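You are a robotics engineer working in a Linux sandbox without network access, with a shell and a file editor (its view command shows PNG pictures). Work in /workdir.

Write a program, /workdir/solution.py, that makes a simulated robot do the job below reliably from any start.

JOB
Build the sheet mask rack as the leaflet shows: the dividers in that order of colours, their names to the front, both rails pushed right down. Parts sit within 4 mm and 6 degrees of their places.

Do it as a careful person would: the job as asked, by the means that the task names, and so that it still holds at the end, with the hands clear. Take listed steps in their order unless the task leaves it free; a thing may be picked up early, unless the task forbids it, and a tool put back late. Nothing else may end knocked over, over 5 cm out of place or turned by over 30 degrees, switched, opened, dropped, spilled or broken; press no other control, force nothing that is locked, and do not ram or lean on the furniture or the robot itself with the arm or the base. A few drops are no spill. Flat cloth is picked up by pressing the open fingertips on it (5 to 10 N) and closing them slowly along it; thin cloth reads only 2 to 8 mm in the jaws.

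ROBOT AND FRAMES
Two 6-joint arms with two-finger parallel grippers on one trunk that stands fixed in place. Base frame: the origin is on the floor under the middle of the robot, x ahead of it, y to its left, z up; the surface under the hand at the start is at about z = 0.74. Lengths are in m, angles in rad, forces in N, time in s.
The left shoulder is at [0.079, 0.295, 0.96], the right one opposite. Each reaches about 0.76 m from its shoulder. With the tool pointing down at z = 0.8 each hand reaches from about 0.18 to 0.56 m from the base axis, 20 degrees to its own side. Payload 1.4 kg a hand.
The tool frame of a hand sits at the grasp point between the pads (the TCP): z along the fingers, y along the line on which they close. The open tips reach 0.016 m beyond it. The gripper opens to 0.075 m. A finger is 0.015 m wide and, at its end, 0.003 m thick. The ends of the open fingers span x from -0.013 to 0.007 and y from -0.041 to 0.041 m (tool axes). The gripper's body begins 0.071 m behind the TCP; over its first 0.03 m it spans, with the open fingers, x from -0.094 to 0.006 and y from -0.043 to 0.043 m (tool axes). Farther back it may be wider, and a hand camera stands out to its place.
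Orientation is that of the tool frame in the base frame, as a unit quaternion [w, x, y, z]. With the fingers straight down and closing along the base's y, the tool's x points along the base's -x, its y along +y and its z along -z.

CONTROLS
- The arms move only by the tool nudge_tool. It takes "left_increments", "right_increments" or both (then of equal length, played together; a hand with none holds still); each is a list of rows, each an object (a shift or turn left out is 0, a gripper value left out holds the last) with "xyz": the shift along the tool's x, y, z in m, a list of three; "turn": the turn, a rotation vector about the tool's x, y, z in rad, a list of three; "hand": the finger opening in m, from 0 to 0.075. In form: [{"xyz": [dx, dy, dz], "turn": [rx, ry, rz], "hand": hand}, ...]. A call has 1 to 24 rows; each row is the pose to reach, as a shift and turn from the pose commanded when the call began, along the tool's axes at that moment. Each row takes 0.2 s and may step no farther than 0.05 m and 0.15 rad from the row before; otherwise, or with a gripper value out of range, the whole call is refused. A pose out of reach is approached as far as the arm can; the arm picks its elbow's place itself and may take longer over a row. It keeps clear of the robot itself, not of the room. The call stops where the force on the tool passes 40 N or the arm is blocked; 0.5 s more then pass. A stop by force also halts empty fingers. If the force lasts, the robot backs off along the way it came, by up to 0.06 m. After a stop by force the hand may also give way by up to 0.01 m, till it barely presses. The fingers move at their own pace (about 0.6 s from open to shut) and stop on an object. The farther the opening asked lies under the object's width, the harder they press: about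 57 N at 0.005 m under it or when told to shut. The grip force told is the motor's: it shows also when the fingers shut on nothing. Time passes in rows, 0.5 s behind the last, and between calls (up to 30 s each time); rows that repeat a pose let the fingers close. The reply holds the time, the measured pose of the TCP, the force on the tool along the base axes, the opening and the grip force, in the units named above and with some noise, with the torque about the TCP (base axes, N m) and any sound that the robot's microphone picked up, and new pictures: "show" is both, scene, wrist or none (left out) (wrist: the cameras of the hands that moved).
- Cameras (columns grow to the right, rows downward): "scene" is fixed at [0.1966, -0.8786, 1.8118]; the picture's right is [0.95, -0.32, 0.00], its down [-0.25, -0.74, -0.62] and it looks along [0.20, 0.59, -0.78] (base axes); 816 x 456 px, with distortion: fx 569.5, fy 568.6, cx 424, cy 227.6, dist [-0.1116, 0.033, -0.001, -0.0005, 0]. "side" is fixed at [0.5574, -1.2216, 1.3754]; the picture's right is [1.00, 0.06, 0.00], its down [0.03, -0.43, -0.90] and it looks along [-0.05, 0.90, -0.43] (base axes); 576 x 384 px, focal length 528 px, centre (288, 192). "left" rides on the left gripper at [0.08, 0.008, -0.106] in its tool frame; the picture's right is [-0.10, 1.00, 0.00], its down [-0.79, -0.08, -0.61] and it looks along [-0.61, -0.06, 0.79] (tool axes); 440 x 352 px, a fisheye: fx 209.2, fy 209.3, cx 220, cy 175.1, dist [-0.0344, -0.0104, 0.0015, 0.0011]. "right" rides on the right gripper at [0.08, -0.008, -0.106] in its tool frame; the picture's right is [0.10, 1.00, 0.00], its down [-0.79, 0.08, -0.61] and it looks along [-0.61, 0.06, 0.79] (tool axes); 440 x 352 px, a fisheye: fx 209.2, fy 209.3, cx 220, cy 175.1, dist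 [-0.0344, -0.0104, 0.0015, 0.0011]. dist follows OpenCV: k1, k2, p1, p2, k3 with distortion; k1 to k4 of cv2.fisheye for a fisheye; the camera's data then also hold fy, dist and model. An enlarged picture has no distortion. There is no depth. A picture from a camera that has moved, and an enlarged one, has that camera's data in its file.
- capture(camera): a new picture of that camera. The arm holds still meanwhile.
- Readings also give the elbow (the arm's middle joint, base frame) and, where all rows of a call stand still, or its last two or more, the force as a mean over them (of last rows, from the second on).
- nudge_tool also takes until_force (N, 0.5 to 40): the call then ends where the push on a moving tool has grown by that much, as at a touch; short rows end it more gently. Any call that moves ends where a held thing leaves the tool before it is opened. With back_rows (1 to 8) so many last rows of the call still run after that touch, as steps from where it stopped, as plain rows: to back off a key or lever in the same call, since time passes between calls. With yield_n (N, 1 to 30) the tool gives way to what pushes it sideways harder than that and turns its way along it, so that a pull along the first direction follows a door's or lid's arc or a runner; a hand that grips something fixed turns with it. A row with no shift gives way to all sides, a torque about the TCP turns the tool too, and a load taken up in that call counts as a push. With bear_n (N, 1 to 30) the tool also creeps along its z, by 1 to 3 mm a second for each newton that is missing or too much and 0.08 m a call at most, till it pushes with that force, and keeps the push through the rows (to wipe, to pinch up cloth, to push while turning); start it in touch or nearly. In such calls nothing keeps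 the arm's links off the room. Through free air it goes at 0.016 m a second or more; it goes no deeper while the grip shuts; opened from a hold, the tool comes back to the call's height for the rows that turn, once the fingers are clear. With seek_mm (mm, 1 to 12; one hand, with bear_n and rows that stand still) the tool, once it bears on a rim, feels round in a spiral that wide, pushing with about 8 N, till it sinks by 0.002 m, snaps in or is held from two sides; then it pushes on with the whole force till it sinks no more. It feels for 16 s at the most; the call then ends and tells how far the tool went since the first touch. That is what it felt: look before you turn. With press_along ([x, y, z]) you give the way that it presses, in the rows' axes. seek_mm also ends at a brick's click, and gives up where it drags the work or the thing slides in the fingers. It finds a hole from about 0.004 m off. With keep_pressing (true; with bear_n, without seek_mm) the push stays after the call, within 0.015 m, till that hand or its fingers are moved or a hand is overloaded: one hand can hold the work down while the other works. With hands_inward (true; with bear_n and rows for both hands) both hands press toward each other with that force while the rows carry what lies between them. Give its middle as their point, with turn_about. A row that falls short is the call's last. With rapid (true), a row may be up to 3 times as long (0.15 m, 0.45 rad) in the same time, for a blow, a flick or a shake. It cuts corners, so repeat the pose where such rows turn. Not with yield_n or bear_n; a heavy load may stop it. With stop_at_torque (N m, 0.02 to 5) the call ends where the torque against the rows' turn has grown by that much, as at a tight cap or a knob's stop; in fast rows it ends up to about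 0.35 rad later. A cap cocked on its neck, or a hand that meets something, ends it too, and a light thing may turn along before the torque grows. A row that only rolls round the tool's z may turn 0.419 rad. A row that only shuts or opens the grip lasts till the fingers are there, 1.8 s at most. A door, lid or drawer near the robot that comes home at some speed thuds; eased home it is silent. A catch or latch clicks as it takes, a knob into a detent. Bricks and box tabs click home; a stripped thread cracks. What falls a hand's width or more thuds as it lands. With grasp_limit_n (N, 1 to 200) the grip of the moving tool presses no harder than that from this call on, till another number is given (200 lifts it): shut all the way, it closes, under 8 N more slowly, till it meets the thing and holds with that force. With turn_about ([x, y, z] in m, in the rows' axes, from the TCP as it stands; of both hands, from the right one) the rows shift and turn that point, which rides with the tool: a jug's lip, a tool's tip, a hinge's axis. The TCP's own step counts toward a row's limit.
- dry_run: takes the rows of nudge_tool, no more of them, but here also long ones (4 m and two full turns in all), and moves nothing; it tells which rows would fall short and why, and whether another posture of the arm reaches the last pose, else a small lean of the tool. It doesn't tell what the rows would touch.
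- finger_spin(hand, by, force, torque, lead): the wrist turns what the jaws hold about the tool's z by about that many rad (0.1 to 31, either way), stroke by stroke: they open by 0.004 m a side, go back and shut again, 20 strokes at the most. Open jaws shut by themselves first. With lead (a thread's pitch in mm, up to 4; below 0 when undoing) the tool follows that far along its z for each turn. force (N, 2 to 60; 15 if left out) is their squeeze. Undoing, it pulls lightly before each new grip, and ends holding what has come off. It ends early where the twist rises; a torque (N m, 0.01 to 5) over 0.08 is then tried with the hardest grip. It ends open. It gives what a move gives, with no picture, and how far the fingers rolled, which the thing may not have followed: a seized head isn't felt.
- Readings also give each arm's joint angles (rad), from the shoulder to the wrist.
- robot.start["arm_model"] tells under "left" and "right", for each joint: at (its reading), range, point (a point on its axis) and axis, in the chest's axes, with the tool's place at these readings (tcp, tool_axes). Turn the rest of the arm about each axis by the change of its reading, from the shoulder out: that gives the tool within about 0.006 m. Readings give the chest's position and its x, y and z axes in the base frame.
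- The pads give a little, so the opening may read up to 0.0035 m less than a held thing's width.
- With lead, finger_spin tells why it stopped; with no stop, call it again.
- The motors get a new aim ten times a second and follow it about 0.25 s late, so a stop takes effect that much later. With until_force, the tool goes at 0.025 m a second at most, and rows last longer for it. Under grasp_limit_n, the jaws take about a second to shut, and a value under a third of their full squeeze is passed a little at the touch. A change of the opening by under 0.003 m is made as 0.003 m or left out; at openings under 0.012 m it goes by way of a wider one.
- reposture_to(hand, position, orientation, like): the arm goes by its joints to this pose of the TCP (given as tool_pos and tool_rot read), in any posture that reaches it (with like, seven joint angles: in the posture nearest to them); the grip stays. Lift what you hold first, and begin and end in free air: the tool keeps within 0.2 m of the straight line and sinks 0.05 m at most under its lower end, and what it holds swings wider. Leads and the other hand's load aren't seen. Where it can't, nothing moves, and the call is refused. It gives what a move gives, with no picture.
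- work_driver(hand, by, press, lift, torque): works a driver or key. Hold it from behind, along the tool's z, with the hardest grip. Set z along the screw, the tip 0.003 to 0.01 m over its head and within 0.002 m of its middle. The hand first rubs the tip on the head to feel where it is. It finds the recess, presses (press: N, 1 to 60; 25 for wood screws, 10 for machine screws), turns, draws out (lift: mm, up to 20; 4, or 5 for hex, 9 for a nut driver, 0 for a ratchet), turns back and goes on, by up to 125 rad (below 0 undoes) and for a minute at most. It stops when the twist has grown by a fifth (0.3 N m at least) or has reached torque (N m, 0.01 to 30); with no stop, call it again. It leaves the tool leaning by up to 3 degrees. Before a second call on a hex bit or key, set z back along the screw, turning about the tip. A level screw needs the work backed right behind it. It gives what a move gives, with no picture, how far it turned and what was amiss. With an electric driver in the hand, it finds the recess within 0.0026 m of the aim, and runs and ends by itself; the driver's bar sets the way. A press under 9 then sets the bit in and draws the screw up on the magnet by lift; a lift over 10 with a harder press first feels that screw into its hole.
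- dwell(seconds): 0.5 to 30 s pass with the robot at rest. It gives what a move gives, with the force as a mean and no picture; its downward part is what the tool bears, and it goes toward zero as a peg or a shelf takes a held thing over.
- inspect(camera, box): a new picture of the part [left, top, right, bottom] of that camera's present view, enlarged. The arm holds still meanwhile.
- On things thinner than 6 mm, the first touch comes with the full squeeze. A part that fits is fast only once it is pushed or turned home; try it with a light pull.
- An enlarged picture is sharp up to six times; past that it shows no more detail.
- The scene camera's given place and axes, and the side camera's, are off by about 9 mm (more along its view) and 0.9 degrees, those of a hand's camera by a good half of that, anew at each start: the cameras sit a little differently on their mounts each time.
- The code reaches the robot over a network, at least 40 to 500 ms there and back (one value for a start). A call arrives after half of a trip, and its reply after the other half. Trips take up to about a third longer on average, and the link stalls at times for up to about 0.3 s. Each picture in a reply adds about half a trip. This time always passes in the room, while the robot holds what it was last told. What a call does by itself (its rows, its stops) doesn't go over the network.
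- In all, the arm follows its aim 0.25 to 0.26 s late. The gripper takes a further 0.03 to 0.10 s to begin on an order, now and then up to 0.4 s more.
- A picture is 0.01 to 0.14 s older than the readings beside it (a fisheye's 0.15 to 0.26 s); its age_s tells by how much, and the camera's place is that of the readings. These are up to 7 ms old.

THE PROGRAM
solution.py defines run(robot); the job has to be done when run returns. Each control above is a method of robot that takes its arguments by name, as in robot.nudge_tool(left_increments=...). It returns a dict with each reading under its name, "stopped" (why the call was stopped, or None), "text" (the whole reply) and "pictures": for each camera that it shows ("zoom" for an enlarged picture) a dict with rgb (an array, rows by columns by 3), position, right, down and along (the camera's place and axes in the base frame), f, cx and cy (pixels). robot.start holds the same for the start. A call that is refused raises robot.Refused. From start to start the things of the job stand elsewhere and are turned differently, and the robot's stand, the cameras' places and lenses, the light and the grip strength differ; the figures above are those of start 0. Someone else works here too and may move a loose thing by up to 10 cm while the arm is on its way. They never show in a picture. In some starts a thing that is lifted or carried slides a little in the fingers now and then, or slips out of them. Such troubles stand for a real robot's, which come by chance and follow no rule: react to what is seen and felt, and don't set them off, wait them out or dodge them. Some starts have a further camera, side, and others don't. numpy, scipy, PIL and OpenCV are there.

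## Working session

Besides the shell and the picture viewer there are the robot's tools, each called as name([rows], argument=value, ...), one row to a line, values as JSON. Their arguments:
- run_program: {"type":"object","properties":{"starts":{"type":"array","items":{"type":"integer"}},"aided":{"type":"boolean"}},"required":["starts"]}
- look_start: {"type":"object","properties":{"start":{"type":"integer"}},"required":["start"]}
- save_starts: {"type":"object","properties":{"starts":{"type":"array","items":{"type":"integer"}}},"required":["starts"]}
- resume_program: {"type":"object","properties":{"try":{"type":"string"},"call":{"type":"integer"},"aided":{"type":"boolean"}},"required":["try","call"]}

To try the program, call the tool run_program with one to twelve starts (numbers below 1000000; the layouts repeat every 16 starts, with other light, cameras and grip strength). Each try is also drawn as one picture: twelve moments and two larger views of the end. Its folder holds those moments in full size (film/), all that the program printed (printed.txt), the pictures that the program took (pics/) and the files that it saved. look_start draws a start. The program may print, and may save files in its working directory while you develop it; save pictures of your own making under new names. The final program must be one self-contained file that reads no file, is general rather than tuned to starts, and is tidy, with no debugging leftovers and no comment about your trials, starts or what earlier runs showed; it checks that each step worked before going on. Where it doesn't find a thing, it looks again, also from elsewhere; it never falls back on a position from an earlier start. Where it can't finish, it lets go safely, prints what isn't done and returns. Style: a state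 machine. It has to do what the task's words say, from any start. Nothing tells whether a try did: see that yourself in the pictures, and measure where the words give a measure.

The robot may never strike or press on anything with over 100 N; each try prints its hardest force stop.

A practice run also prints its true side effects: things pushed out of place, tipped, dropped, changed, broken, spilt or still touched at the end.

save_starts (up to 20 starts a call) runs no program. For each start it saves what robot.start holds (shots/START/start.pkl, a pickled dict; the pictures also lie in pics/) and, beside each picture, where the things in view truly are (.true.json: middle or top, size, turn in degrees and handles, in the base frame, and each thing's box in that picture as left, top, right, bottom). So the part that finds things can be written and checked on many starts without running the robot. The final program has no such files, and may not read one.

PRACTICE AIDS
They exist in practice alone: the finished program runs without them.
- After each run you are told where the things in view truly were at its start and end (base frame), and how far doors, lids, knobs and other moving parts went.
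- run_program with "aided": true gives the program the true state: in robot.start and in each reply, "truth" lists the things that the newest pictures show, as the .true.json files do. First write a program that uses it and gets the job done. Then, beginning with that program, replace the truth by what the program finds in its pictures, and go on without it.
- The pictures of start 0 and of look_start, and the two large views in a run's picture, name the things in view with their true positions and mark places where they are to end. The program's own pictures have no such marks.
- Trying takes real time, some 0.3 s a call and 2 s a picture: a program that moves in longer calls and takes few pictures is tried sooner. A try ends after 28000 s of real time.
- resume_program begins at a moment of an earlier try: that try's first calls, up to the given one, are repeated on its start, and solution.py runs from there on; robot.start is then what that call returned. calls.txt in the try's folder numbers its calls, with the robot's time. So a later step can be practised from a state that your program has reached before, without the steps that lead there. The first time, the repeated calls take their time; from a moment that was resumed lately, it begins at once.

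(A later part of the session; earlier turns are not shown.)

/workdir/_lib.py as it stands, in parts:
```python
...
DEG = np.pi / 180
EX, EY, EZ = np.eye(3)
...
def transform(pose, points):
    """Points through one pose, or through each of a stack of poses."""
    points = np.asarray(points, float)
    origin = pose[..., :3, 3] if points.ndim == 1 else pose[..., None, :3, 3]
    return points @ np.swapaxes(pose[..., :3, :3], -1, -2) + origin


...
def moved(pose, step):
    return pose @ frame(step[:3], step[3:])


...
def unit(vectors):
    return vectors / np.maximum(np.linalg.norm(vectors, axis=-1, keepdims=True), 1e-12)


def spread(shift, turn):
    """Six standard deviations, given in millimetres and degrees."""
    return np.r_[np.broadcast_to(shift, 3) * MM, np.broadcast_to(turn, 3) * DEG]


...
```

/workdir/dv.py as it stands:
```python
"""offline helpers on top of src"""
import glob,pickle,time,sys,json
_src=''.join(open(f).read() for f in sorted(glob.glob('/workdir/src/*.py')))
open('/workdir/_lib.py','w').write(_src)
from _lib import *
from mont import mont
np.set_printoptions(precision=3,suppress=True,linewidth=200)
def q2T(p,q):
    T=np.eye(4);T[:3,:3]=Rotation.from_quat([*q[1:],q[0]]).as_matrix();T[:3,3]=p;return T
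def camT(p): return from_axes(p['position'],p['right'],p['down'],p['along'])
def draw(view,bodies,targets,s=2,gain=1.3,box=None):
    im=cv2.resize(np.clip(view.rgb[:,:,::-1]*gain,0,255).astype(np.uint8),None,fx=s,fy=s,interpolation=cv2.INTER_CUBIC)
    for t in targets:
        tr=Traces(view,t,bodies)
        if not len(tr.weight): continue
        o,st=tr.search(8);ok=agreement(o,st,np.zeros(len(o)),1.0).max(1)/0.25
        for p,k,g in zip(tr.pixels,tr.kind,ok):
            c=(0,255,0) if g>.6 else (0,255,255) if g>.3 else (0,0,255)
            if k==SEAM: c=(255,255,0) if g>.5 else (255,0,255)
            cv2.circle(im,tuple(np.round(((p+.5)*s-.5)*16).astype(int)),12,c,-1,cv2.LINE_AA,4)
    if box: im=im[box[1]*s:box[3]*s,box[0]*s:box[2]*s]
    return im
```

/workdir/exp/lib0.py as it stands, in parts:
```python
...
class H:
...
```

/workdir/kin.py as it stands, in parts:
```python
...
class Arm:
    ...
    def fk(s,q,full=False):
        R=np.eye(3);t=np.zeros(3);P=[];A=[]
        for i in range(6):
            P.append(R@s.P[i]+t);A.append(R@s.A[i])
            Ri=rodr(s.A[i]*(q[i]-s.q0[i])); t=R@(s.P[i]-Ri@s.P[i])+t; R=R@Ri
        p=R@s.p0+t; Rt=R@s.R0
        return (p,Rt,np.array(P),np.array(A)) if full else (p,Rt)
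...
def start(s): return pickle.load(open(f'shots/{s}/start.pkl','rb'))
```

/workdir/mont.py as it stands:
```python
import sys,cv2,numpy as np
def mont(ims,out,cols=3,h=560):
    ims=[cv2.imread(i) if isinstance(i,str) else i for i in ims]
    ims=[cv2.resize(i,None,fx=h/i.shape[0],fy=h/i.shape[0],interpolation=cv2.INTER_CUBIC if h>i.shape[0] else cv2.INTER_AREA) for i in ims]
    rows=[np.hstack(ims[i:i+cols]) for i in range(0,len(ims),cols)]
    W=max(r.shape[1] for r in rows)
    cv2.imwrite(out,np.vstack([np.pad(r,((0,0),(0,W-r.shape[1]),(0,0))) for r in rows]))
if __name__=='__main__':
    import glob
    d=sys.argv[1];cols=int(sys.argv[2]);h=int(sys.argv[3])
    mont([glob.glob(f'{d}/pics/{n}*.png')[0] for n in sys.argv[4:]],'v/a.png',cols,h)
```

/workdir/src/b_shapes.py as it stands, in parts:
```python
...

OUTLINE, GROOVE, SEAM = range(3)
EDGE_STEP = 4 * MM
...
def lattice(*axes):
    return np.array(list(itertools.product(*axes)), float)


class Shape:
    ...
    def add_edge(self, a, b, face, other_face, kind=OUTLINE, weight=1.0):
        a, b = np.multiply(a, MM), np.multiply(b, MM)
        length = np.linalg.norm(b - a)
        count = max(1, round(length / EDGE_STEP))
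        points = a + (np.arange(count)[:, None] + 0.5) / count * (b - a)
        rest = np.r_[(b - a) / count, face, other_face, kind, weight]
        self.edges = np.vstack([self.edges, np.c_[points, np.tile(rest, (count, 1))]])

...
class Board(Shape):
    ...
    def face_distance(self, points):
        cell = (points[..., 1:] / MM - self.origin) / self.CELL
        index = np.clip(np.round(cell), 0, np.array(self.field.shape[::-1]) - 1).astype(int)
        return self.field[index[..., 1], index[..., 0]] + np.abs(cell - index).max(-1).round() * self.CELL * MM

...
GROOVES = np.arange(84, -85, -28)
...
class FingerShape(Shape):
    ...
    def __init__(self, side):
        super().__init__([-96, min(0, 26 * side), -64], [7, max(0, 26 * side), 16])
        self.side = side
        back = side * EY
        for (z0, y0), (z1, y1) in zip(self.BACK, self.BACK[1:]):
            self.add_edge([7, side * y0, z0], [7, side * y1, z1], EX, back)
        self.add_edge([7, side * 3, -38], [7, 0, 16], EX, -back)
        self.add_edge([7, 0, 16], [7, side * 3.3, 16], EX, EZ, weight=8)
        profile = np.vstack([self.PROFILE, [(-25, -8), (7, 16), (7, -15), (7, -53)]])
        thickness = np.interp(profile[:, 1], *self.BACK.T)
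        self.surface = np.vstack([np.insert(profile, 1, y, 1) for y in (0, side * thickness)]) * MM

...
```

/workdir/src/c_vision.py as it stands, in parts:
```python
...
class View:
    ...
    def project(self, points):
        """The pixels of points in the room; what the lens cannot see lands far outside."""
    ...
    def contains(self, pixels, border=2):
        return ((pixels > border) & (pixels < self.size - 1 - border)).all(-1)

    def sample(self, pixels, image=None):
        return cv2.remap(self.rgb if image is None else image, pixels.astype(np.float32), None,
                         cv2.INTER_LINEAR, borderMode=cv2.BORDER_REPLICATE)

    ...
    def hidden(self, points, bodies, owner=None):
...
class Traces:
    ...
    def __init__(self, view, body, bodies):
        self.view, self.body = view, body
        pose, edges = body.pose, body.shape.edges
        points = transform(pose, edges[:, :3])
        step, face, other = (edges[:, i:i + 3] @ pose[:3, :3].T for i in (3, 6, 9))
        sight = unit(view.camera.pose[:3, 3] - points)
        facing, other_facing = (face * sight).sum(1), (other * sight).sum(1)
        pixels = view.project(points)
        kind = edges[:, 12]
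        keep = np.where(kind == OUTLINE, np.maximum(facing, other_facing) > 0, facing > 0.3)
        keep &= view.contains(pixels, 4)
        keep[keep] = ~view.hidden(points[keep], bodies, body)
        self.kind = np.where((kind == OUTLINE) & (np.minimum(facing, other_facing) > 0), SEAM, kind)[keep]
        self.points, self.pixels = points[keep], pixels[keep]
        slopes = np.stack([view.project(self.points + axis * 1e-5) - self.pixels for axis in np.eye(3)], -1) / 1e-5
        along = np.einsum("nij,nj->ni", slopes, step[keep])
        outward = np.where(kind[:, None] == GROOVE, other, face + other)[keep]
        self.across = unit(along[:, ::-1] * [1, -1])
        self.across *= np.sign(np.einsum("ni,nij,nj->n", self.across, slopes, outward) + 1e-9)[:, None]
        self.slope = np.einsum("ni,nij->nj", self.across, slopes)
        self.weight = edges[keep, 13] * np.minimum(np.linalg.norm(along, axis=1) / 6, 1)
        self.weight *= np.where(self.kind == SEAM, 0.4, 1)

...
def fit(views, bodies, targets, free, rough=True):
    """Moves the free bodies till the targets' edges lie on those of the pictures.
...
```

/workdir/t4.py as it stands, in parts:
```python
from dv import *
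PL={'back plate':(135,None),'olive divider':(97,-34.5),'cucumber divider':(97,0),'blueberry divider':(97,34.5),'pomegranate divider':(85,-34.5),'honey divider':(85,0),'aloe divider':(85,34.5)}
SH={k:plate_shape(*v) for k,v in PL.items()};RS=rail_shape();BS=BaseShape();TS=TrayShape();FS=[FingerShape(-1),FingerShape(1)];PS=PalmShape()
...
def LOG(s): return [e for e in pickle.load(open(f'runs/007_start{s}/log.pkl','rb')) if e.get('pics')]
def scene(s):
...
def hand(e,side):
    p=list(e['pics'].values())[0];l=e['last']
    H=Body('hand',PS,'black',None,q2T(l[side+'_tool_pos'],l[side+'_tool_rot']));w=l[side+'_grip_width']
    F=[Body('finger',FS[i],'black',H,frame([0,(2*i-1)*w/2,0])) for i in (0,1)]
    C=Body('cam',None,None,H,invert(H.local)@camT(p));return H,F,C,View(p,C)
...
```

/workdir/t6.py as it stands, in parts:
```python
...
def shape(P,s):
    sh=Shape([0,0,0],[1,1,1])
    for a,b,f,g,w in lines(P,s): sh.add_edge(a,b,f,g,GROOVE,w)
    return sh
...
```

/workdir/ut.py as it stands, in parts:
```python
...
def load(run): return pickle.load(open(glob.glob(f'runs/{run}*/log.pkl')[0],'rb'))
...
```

```bash
cd /workdir; python3 - <<'E'
s=open('src/b_shapes.py').read()
a=s.index("        back = side * EY\n");b=s.index("        profile = np.vstack([self.PROFILE")
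s=s[:a]+'''        outline = [([6, 0.8, 14.7], [6, 2.2, 14.7], -EZ, 6), ([6, 2.35, 13], [7, 6.4, -13], -EY, 1.5),
                   ([7, 6.4, -13], [8.5, 20.8, -50], -EY, 0.7), ([-9, -0.4, 13], [-48, 1.9, -30], EY, 0.5)]
        mirror = np.array([1, side, 1])
        for a, b, dark_side, weight in outline:
            self.add_edge(a * mirror, b * mirror, unit(EX - EZ), dark_side * mirror, DARK, weight)
'''+s[b:]
s=s.replace("OUTLINE, GROOVE, SEAM","OUTLINE, DARK, SEAM").replace(", GROOVE,",", DARK,")
open('src/b_shapes.py','w').write(s)
s=open('src/c_vision.py').read().replace("== GROOVE","== DARK");open('src/c_vision.py','w').write(s)
E
cat > t7.py <<'E'
from t4 import *
X=pickle.load(open('mounts.pkl','rb'));out=[];cols=[]
for n,s in enumerate((17,22,28,35,47,56)):
    for i,e in enumerate(LOG(s)):
        if e['tag']=='fingers': continue
        side=e['side'];B=scene(s);H,F,C,V=hand(e,side);H0=H.local;bodies=list(B.values())+[H]+F
        C.local=moved(C.local,X[2*n+(side=='right')]);tg=list(B.values())
        r=fit([V],bodies,tg,{H:spread(8,2.5)})
        fr={H:spread(2,.5),B['left']:spread([1,1,0],[0,0,.4]),B['right']:spread([1,1,0],[0,0,.4])}
        fr.update({B[k]:spread([1,2,0],[0,2.5,.5]) for k in PL});fr.update({B['rail'+k]:spread([2,2,0],[0,0,1]) for k in ('left','right')})
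        r=fit([V],bodies,tg,fr)
        q=sum(a*b for a,b in r.values())/sum(a for a,b in r.values())
        out.append(dict(s=s,i=i,side=side,tag=e['tag'],read=H0,true=H.local,q=np.array(e['last'][side+'_joint angles'])[[0,1,3,4,5,6]],Q=q,seen=sum(a for a,b in r.values()),loc={k:b.local for k,b in B.items()},mount=C.local))
        if q>.75:
            for k,b in B.items():
                if isinstance(b.shape,Board): p=b.shape.surface[b.shape.face_distance(b.shape.surface)<-2*MM];p=np.vstack([p+[b.shape.high[0]+1e-4,0,0],p-[b.shape.high[0]+1e-4,0,0],b.shape.surface[b.shape.face_distance(b.shape.surface)>-2*MM]])
                elif k=='base': p=lattice(GROOVES[1:]+14,range(-70,71,20),[23])*MM
                else: p=lattice(range(-125,126,25),[-100,-85,85,100],[4.5])*MM
                p=transform(b.pose,p);px=V.project(p);ok=V.contains(px)&~V.hidden(p,bodies,b)
                if ok.sum()>10: cols.append((s,side,i,k,V.sample(px[ok][None])[0]))
    print(s,' '.join('%.2f'%o['Q'] for o in out if o['s']==s))
pickle.dump((out,cols),open('t7.pkl','wb'))
E
time python3 t7.py
```

```text
17 0.84 0.89 0.91 0.84 0.93 0.91 0.88 0.86 0.84 0.86 0.90 0.85 0.88 0.86 0.85 0.92 0.92 0.94 0.94 0.93 0.93 0.93 0.95 0.92 0.95 0.92 0.94
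22 0.81 0.88 0.88 0.84 0.93 0.91 0.90 0.86 0.84 0.87 0.86 0.83 0.88 0.86 0.87 0.91 0.94 0.94 0.92 0.91 0.93 0.90 0.93 0.90 0.92 0.91 0.91
28 0.86 0.84 0.89 0.88 0.90 0.89 0.86 0.86 0.84 0.84 0.87 0.83 0.89 0.86 0.89 0.91 0.91 0.91 0.88 0.88 0.90 0.90 0.92 0.90 0.92 0.90 0.93
35 0.87 0.86 0.91 0.88 0.91 0.90 0.92 0.87 0.87 0.90 0.90 0.87 0.92 0.88 0.90 0.90 0.95 0.92 0.89 0.89 0.88 0.88 0.91 0.87 0.91 0.91 0.93
47 0.87 0.86 0.91 0.90 0.89 0.89 0.91 0.89 0.87 0.90 0.89 0.55 0.90 0.89 0.91 0.95 0.93 0.93 0.88 0.91 0.88 0.92 0.89 0.92 0.93 0.91 0.91
56 0.81 0.90 0.89 0.82 0.90 0.93 0.87 0.85 0.83 0.85 0.86 0.52 0.83 0.84 0.87 0.93 0.96 0.94 0.90 0.92 0.88 0.93 0.95 0.93 0.94 0.93 0.93
real	1m16.830s
user	2m20.676s
sys	0m0.857s
```

```bash
cd /workdir; cat > t8.py <<'E'
from dv import *
import kin
out,cols=pickle.load(open('t7.pkl','rb'));st=kin.start(0);A={s:kin.Arm(st,s) for s in ('left','right')}
def jac(o):
    p,R,P,Ax=A[o['side']].fk(o['q'],True);T=o['read'];p=T[:3,3]
    J=np.vstack([np.cross(Ax,p-P).T,Ax.T]);
    # gravity moments of a unit mass at the hand
    c=transform(T,[-.044,0,-.12]);g=np.array([np.cross(c-P[i],-EZ)@Ax[i] for i in range(6)])
    return J,g
def err(o): return np.r_[o['true'][:3,3]-o['read'][:3,3],Rotation.from_matrix(o['true'][:3,:3]@o['read'][:3,:3].T).as_rotvec()]
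S=spread(1,1);W=1/spread(1.5,.4)
for mode in ('off','off+sag','off+sag+world'):
  R=[];L=[]
  for s in (17,22,28,35,47,56):
    for side in ('right','left'):
        O=[o for o in out if o['s']==s and o['side']==side and o['Q']>.75]
        M=[];pr=np.r_[np.ones(6)*2*DEG,np.array([.01,2,2,8,8,8])*DEG*('sag' in mode)+1e-9,spread(5,.5)*('world' in mode)+1e-9]
        for o in O:
            J,g=jac(o);p=o['read'][:3,3]-[.45,-.1,.75];Wd=np.block([[np.eye(3),np.cross(np.eye(3),p).T],[np.zeros((3,3)),np.eye(3)]])
            M.append(np.hstack([J,J*g,Wd])*pr)
        M=np.array(M);E=np.array([err(o) for o in O])
        def sol(k): a=(M[k]*W[:,None]).reshape(-1,18);return np.linalg.solve(a.T@a+np.eye(18),a.T@(E[k]*W).ravel())
        x=sol(np.arange(len(O)));R.append((E-M@x)/S)
        L+=[(E[k]-M[k]@sol(np.arange(k)))/S for k in range(3,len(O))]
        if mode=='off' or (mode=='off+sag' and side=='right'): print(s,side,np.round((x*pr)[:6 if mode=='off' else 12]/DEG,1),'rms',np.round(np.sqrt((R[-1]**2).mean(0)),1))
  print(mode,'resid',np.sqrt((np.vstack(R)**2).mean(0)),'pred',np.sqrt((np.array(L)**2).mean(0)))
im=np.full((900,1800,3),255,np.uint8)
CL={'back plate':(128,128,128),'olive divider':(0,70,110),'cucumber divider':(160,160,0),'blueberry divider':(255,0,0),'pomegranate divider':(200,0,255),'honey divider':(0,220,255),'aloe divider':(0,170,0),'base':(0,110,255),'railleft':(0,0,255),'railright':(0,0,255),'left':(0,0,0),'right':(0,0,0)}
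def ch(c): c=np.log(c+6);return np.c_[c[:,0]-c[:,1],c[:,2]-(c[:,0]+c[:,1])/2]
wb={}
for s,side,i,k,c in cols:
    if k in('left','right'): wb.setdefault((s,side),[]).append(np.median(ch(c),0))
for k in wb: print(k,np.median(wb[k],0),np.std(wb[k],0))
for s,side,i,k,c in cols:
    for j,w in enumerate((0,np.median(wb[s,side],0))):
        for a,b in (ch(c)-w)[::9]: cv2.circle(im,(int(550+a*330+900*j),int(300-b*330)),1,CL[k],-1)
for j in (0,1):
    for a in np.arange(-1.5,1.1,.5):
        for b in np.arange(-1.5,1,.5): cv2.putText(im,f'+{a:.1f},{b:.1f}',(int(545+a*330+900*j),int(304-b*330)),0,.4,(0,0,0))
cv2.imwrite('v/a.png',im)
E
python3 t8.py
```

```text
17 right [ 1.  -3.4  3.1 -3.2  1.5 -0.7] rms [2.9 3.7 3.7 0.4 0.4 0.2]
17 left [ 0.2 -3.1  2.5 -2.9 -1.  -1.5] rms [2.7 3.7 1.6 0.3 0.5 0.2]
22 right [ 0.5  0.4 -1.   1.6  1.7  0.9] rms [1.3 1.7 1.3 0.3 0.3 0.2]
22 left [ 0.6  1.9 -3.3  3.9  1.6 -3.3] rms [1.9 1.8 2.9 0.4 0.7 0.3]
28 right [-1.6  1.6 -2.3  2.8 -2.6  3.4] rms [3.2 1.8 2.1 0.6 0.8 0.1]
28 left [ 0.5 -0.3 -0.7  0.7  1.1 -0.8] rms [1.8 1.6 2.  0.4 0.5 0.2]
35 right [-0.5 -1.2  0.7 -0.4 -0.7  3. ] rms [1.4 2.  1.5 0.3 0.3 0.1]
35 left [-0.4  3.5 -4.7  5.5 -0.5 -3.9] rms [3.1 3.7 3.  0.4 0.8 0.2]
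47 right [-1.2  1.1 -1.9  2.4 -3.6 -2.8] rms [2.  2.3 1.9 0.4 0.4 0.2]
47 left [ 0.8  1.4 -2.5  2.7  2.8 -1.4] rms [1.8 1.8 2.7 0.4 0.8 0.3]
56 right [ 0.8  1.8 -2.8  3.1  2.  -2.6] rms [1.7 2.9 1.6 0.3 0.5 0.1]
56 left [ 0.2 -0.9  0.1  0.1  0.3  0.2] rms [2.2 2.1 2.4 0.4 0.7 0.3]
off resid [2.2699 2.5613 2.3443 0.395  0.5878 0.2224] pred [2.5784 3.1319 2.7564 0.47   0.7168 0.2516]
17 right [ 1.  -5.6  3.4 -3.3  1.4 -0.7  0.   6.4 -1.2 11.2 16.  -0.1] rms [2.6 3.4 2.3 0.3 0.4 0.2]
22 right [ 0.6  0.1 -1.3  1.4  1.8  0.9  0.   0.7  1.4 10.1 -1.7  0. ] rms [0.8 1.7 1.2 0.3 0.2 0.1]
28 right [-1.5  0.6 -2.8  2.6 -2.5  3.6  0.   2.7  2.3 13.2  0.8  0.1] rms [2.4 1.8 2.1 0.5 0.6 0.2]
35 right [-0.5 -2.1  0.5 -0.5 -0.8  3.1  0.   2.8  0.7  8.8  6.9  0. ] rms [0.9 1.9 1.  0.3 0.2 0.1]
47 right [-1.1  1.6 -2.7  2.4 -3.5 -2.7  0.  -1.4  2.9 10.  -7.1  0. ] rms [1.1 2.1 1.5 0.4 0.2 0.2]
56 right [ 0.9  2.7 -3.2  3.   2.1 -2.5  0.  -2.3  1.2 10.5 -2.8 -0. ] rms [1.5 2.8 1.1 0.3 0.3 0.1]
off+sag resid [1.9488 2.3305 2.1094 0.3899 0.4964 0.215 ] pred [2.3692 2.9245 2.7012 0.4773 0.6583 0.2444]
off+sag+world resid [1.5555 1.2134 1.6286 0.3115 0.468  0.2097] pred [2.2518 1.7371 1.9924 0.422  0.6503 0.2487]
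(17, 'right') [ 0.0984 -0.1795] [0.0026 0.0045]
(17, 'left') [ 0.068  -0.1624] [0.0036 0.0098]
(22, 'right') [ 0.0533 -0.1659] [0.0053 0.0056]
(22, 'left') [ 0.0689 -0.1715] [0.0033 0.0111]
(28, 'right') [ 0.047  -0.1636] [0.0053 0.0062]
(28, 'left') [ 0.0634 -0.1483] [0.0028 0.0114]
(35, 'right') [ 0.0691 -0.1659] [0.002  0.0043]
(35, 'left') [ 0.0607 -0.1622] [0.0022 0.0055]
(47, 'right') [ 0.0929 -0.198 ] [0.0052 0.0051]
(47, 'left') [ 0.0699 -0.1512] [0.0028 0.0131]
(56, 'right') [ 0.0259 -0.1298] [0.0036 0.0062]
(56, 'left') [ 0.0602 -0.1595] [0.0033 0.0136]
```

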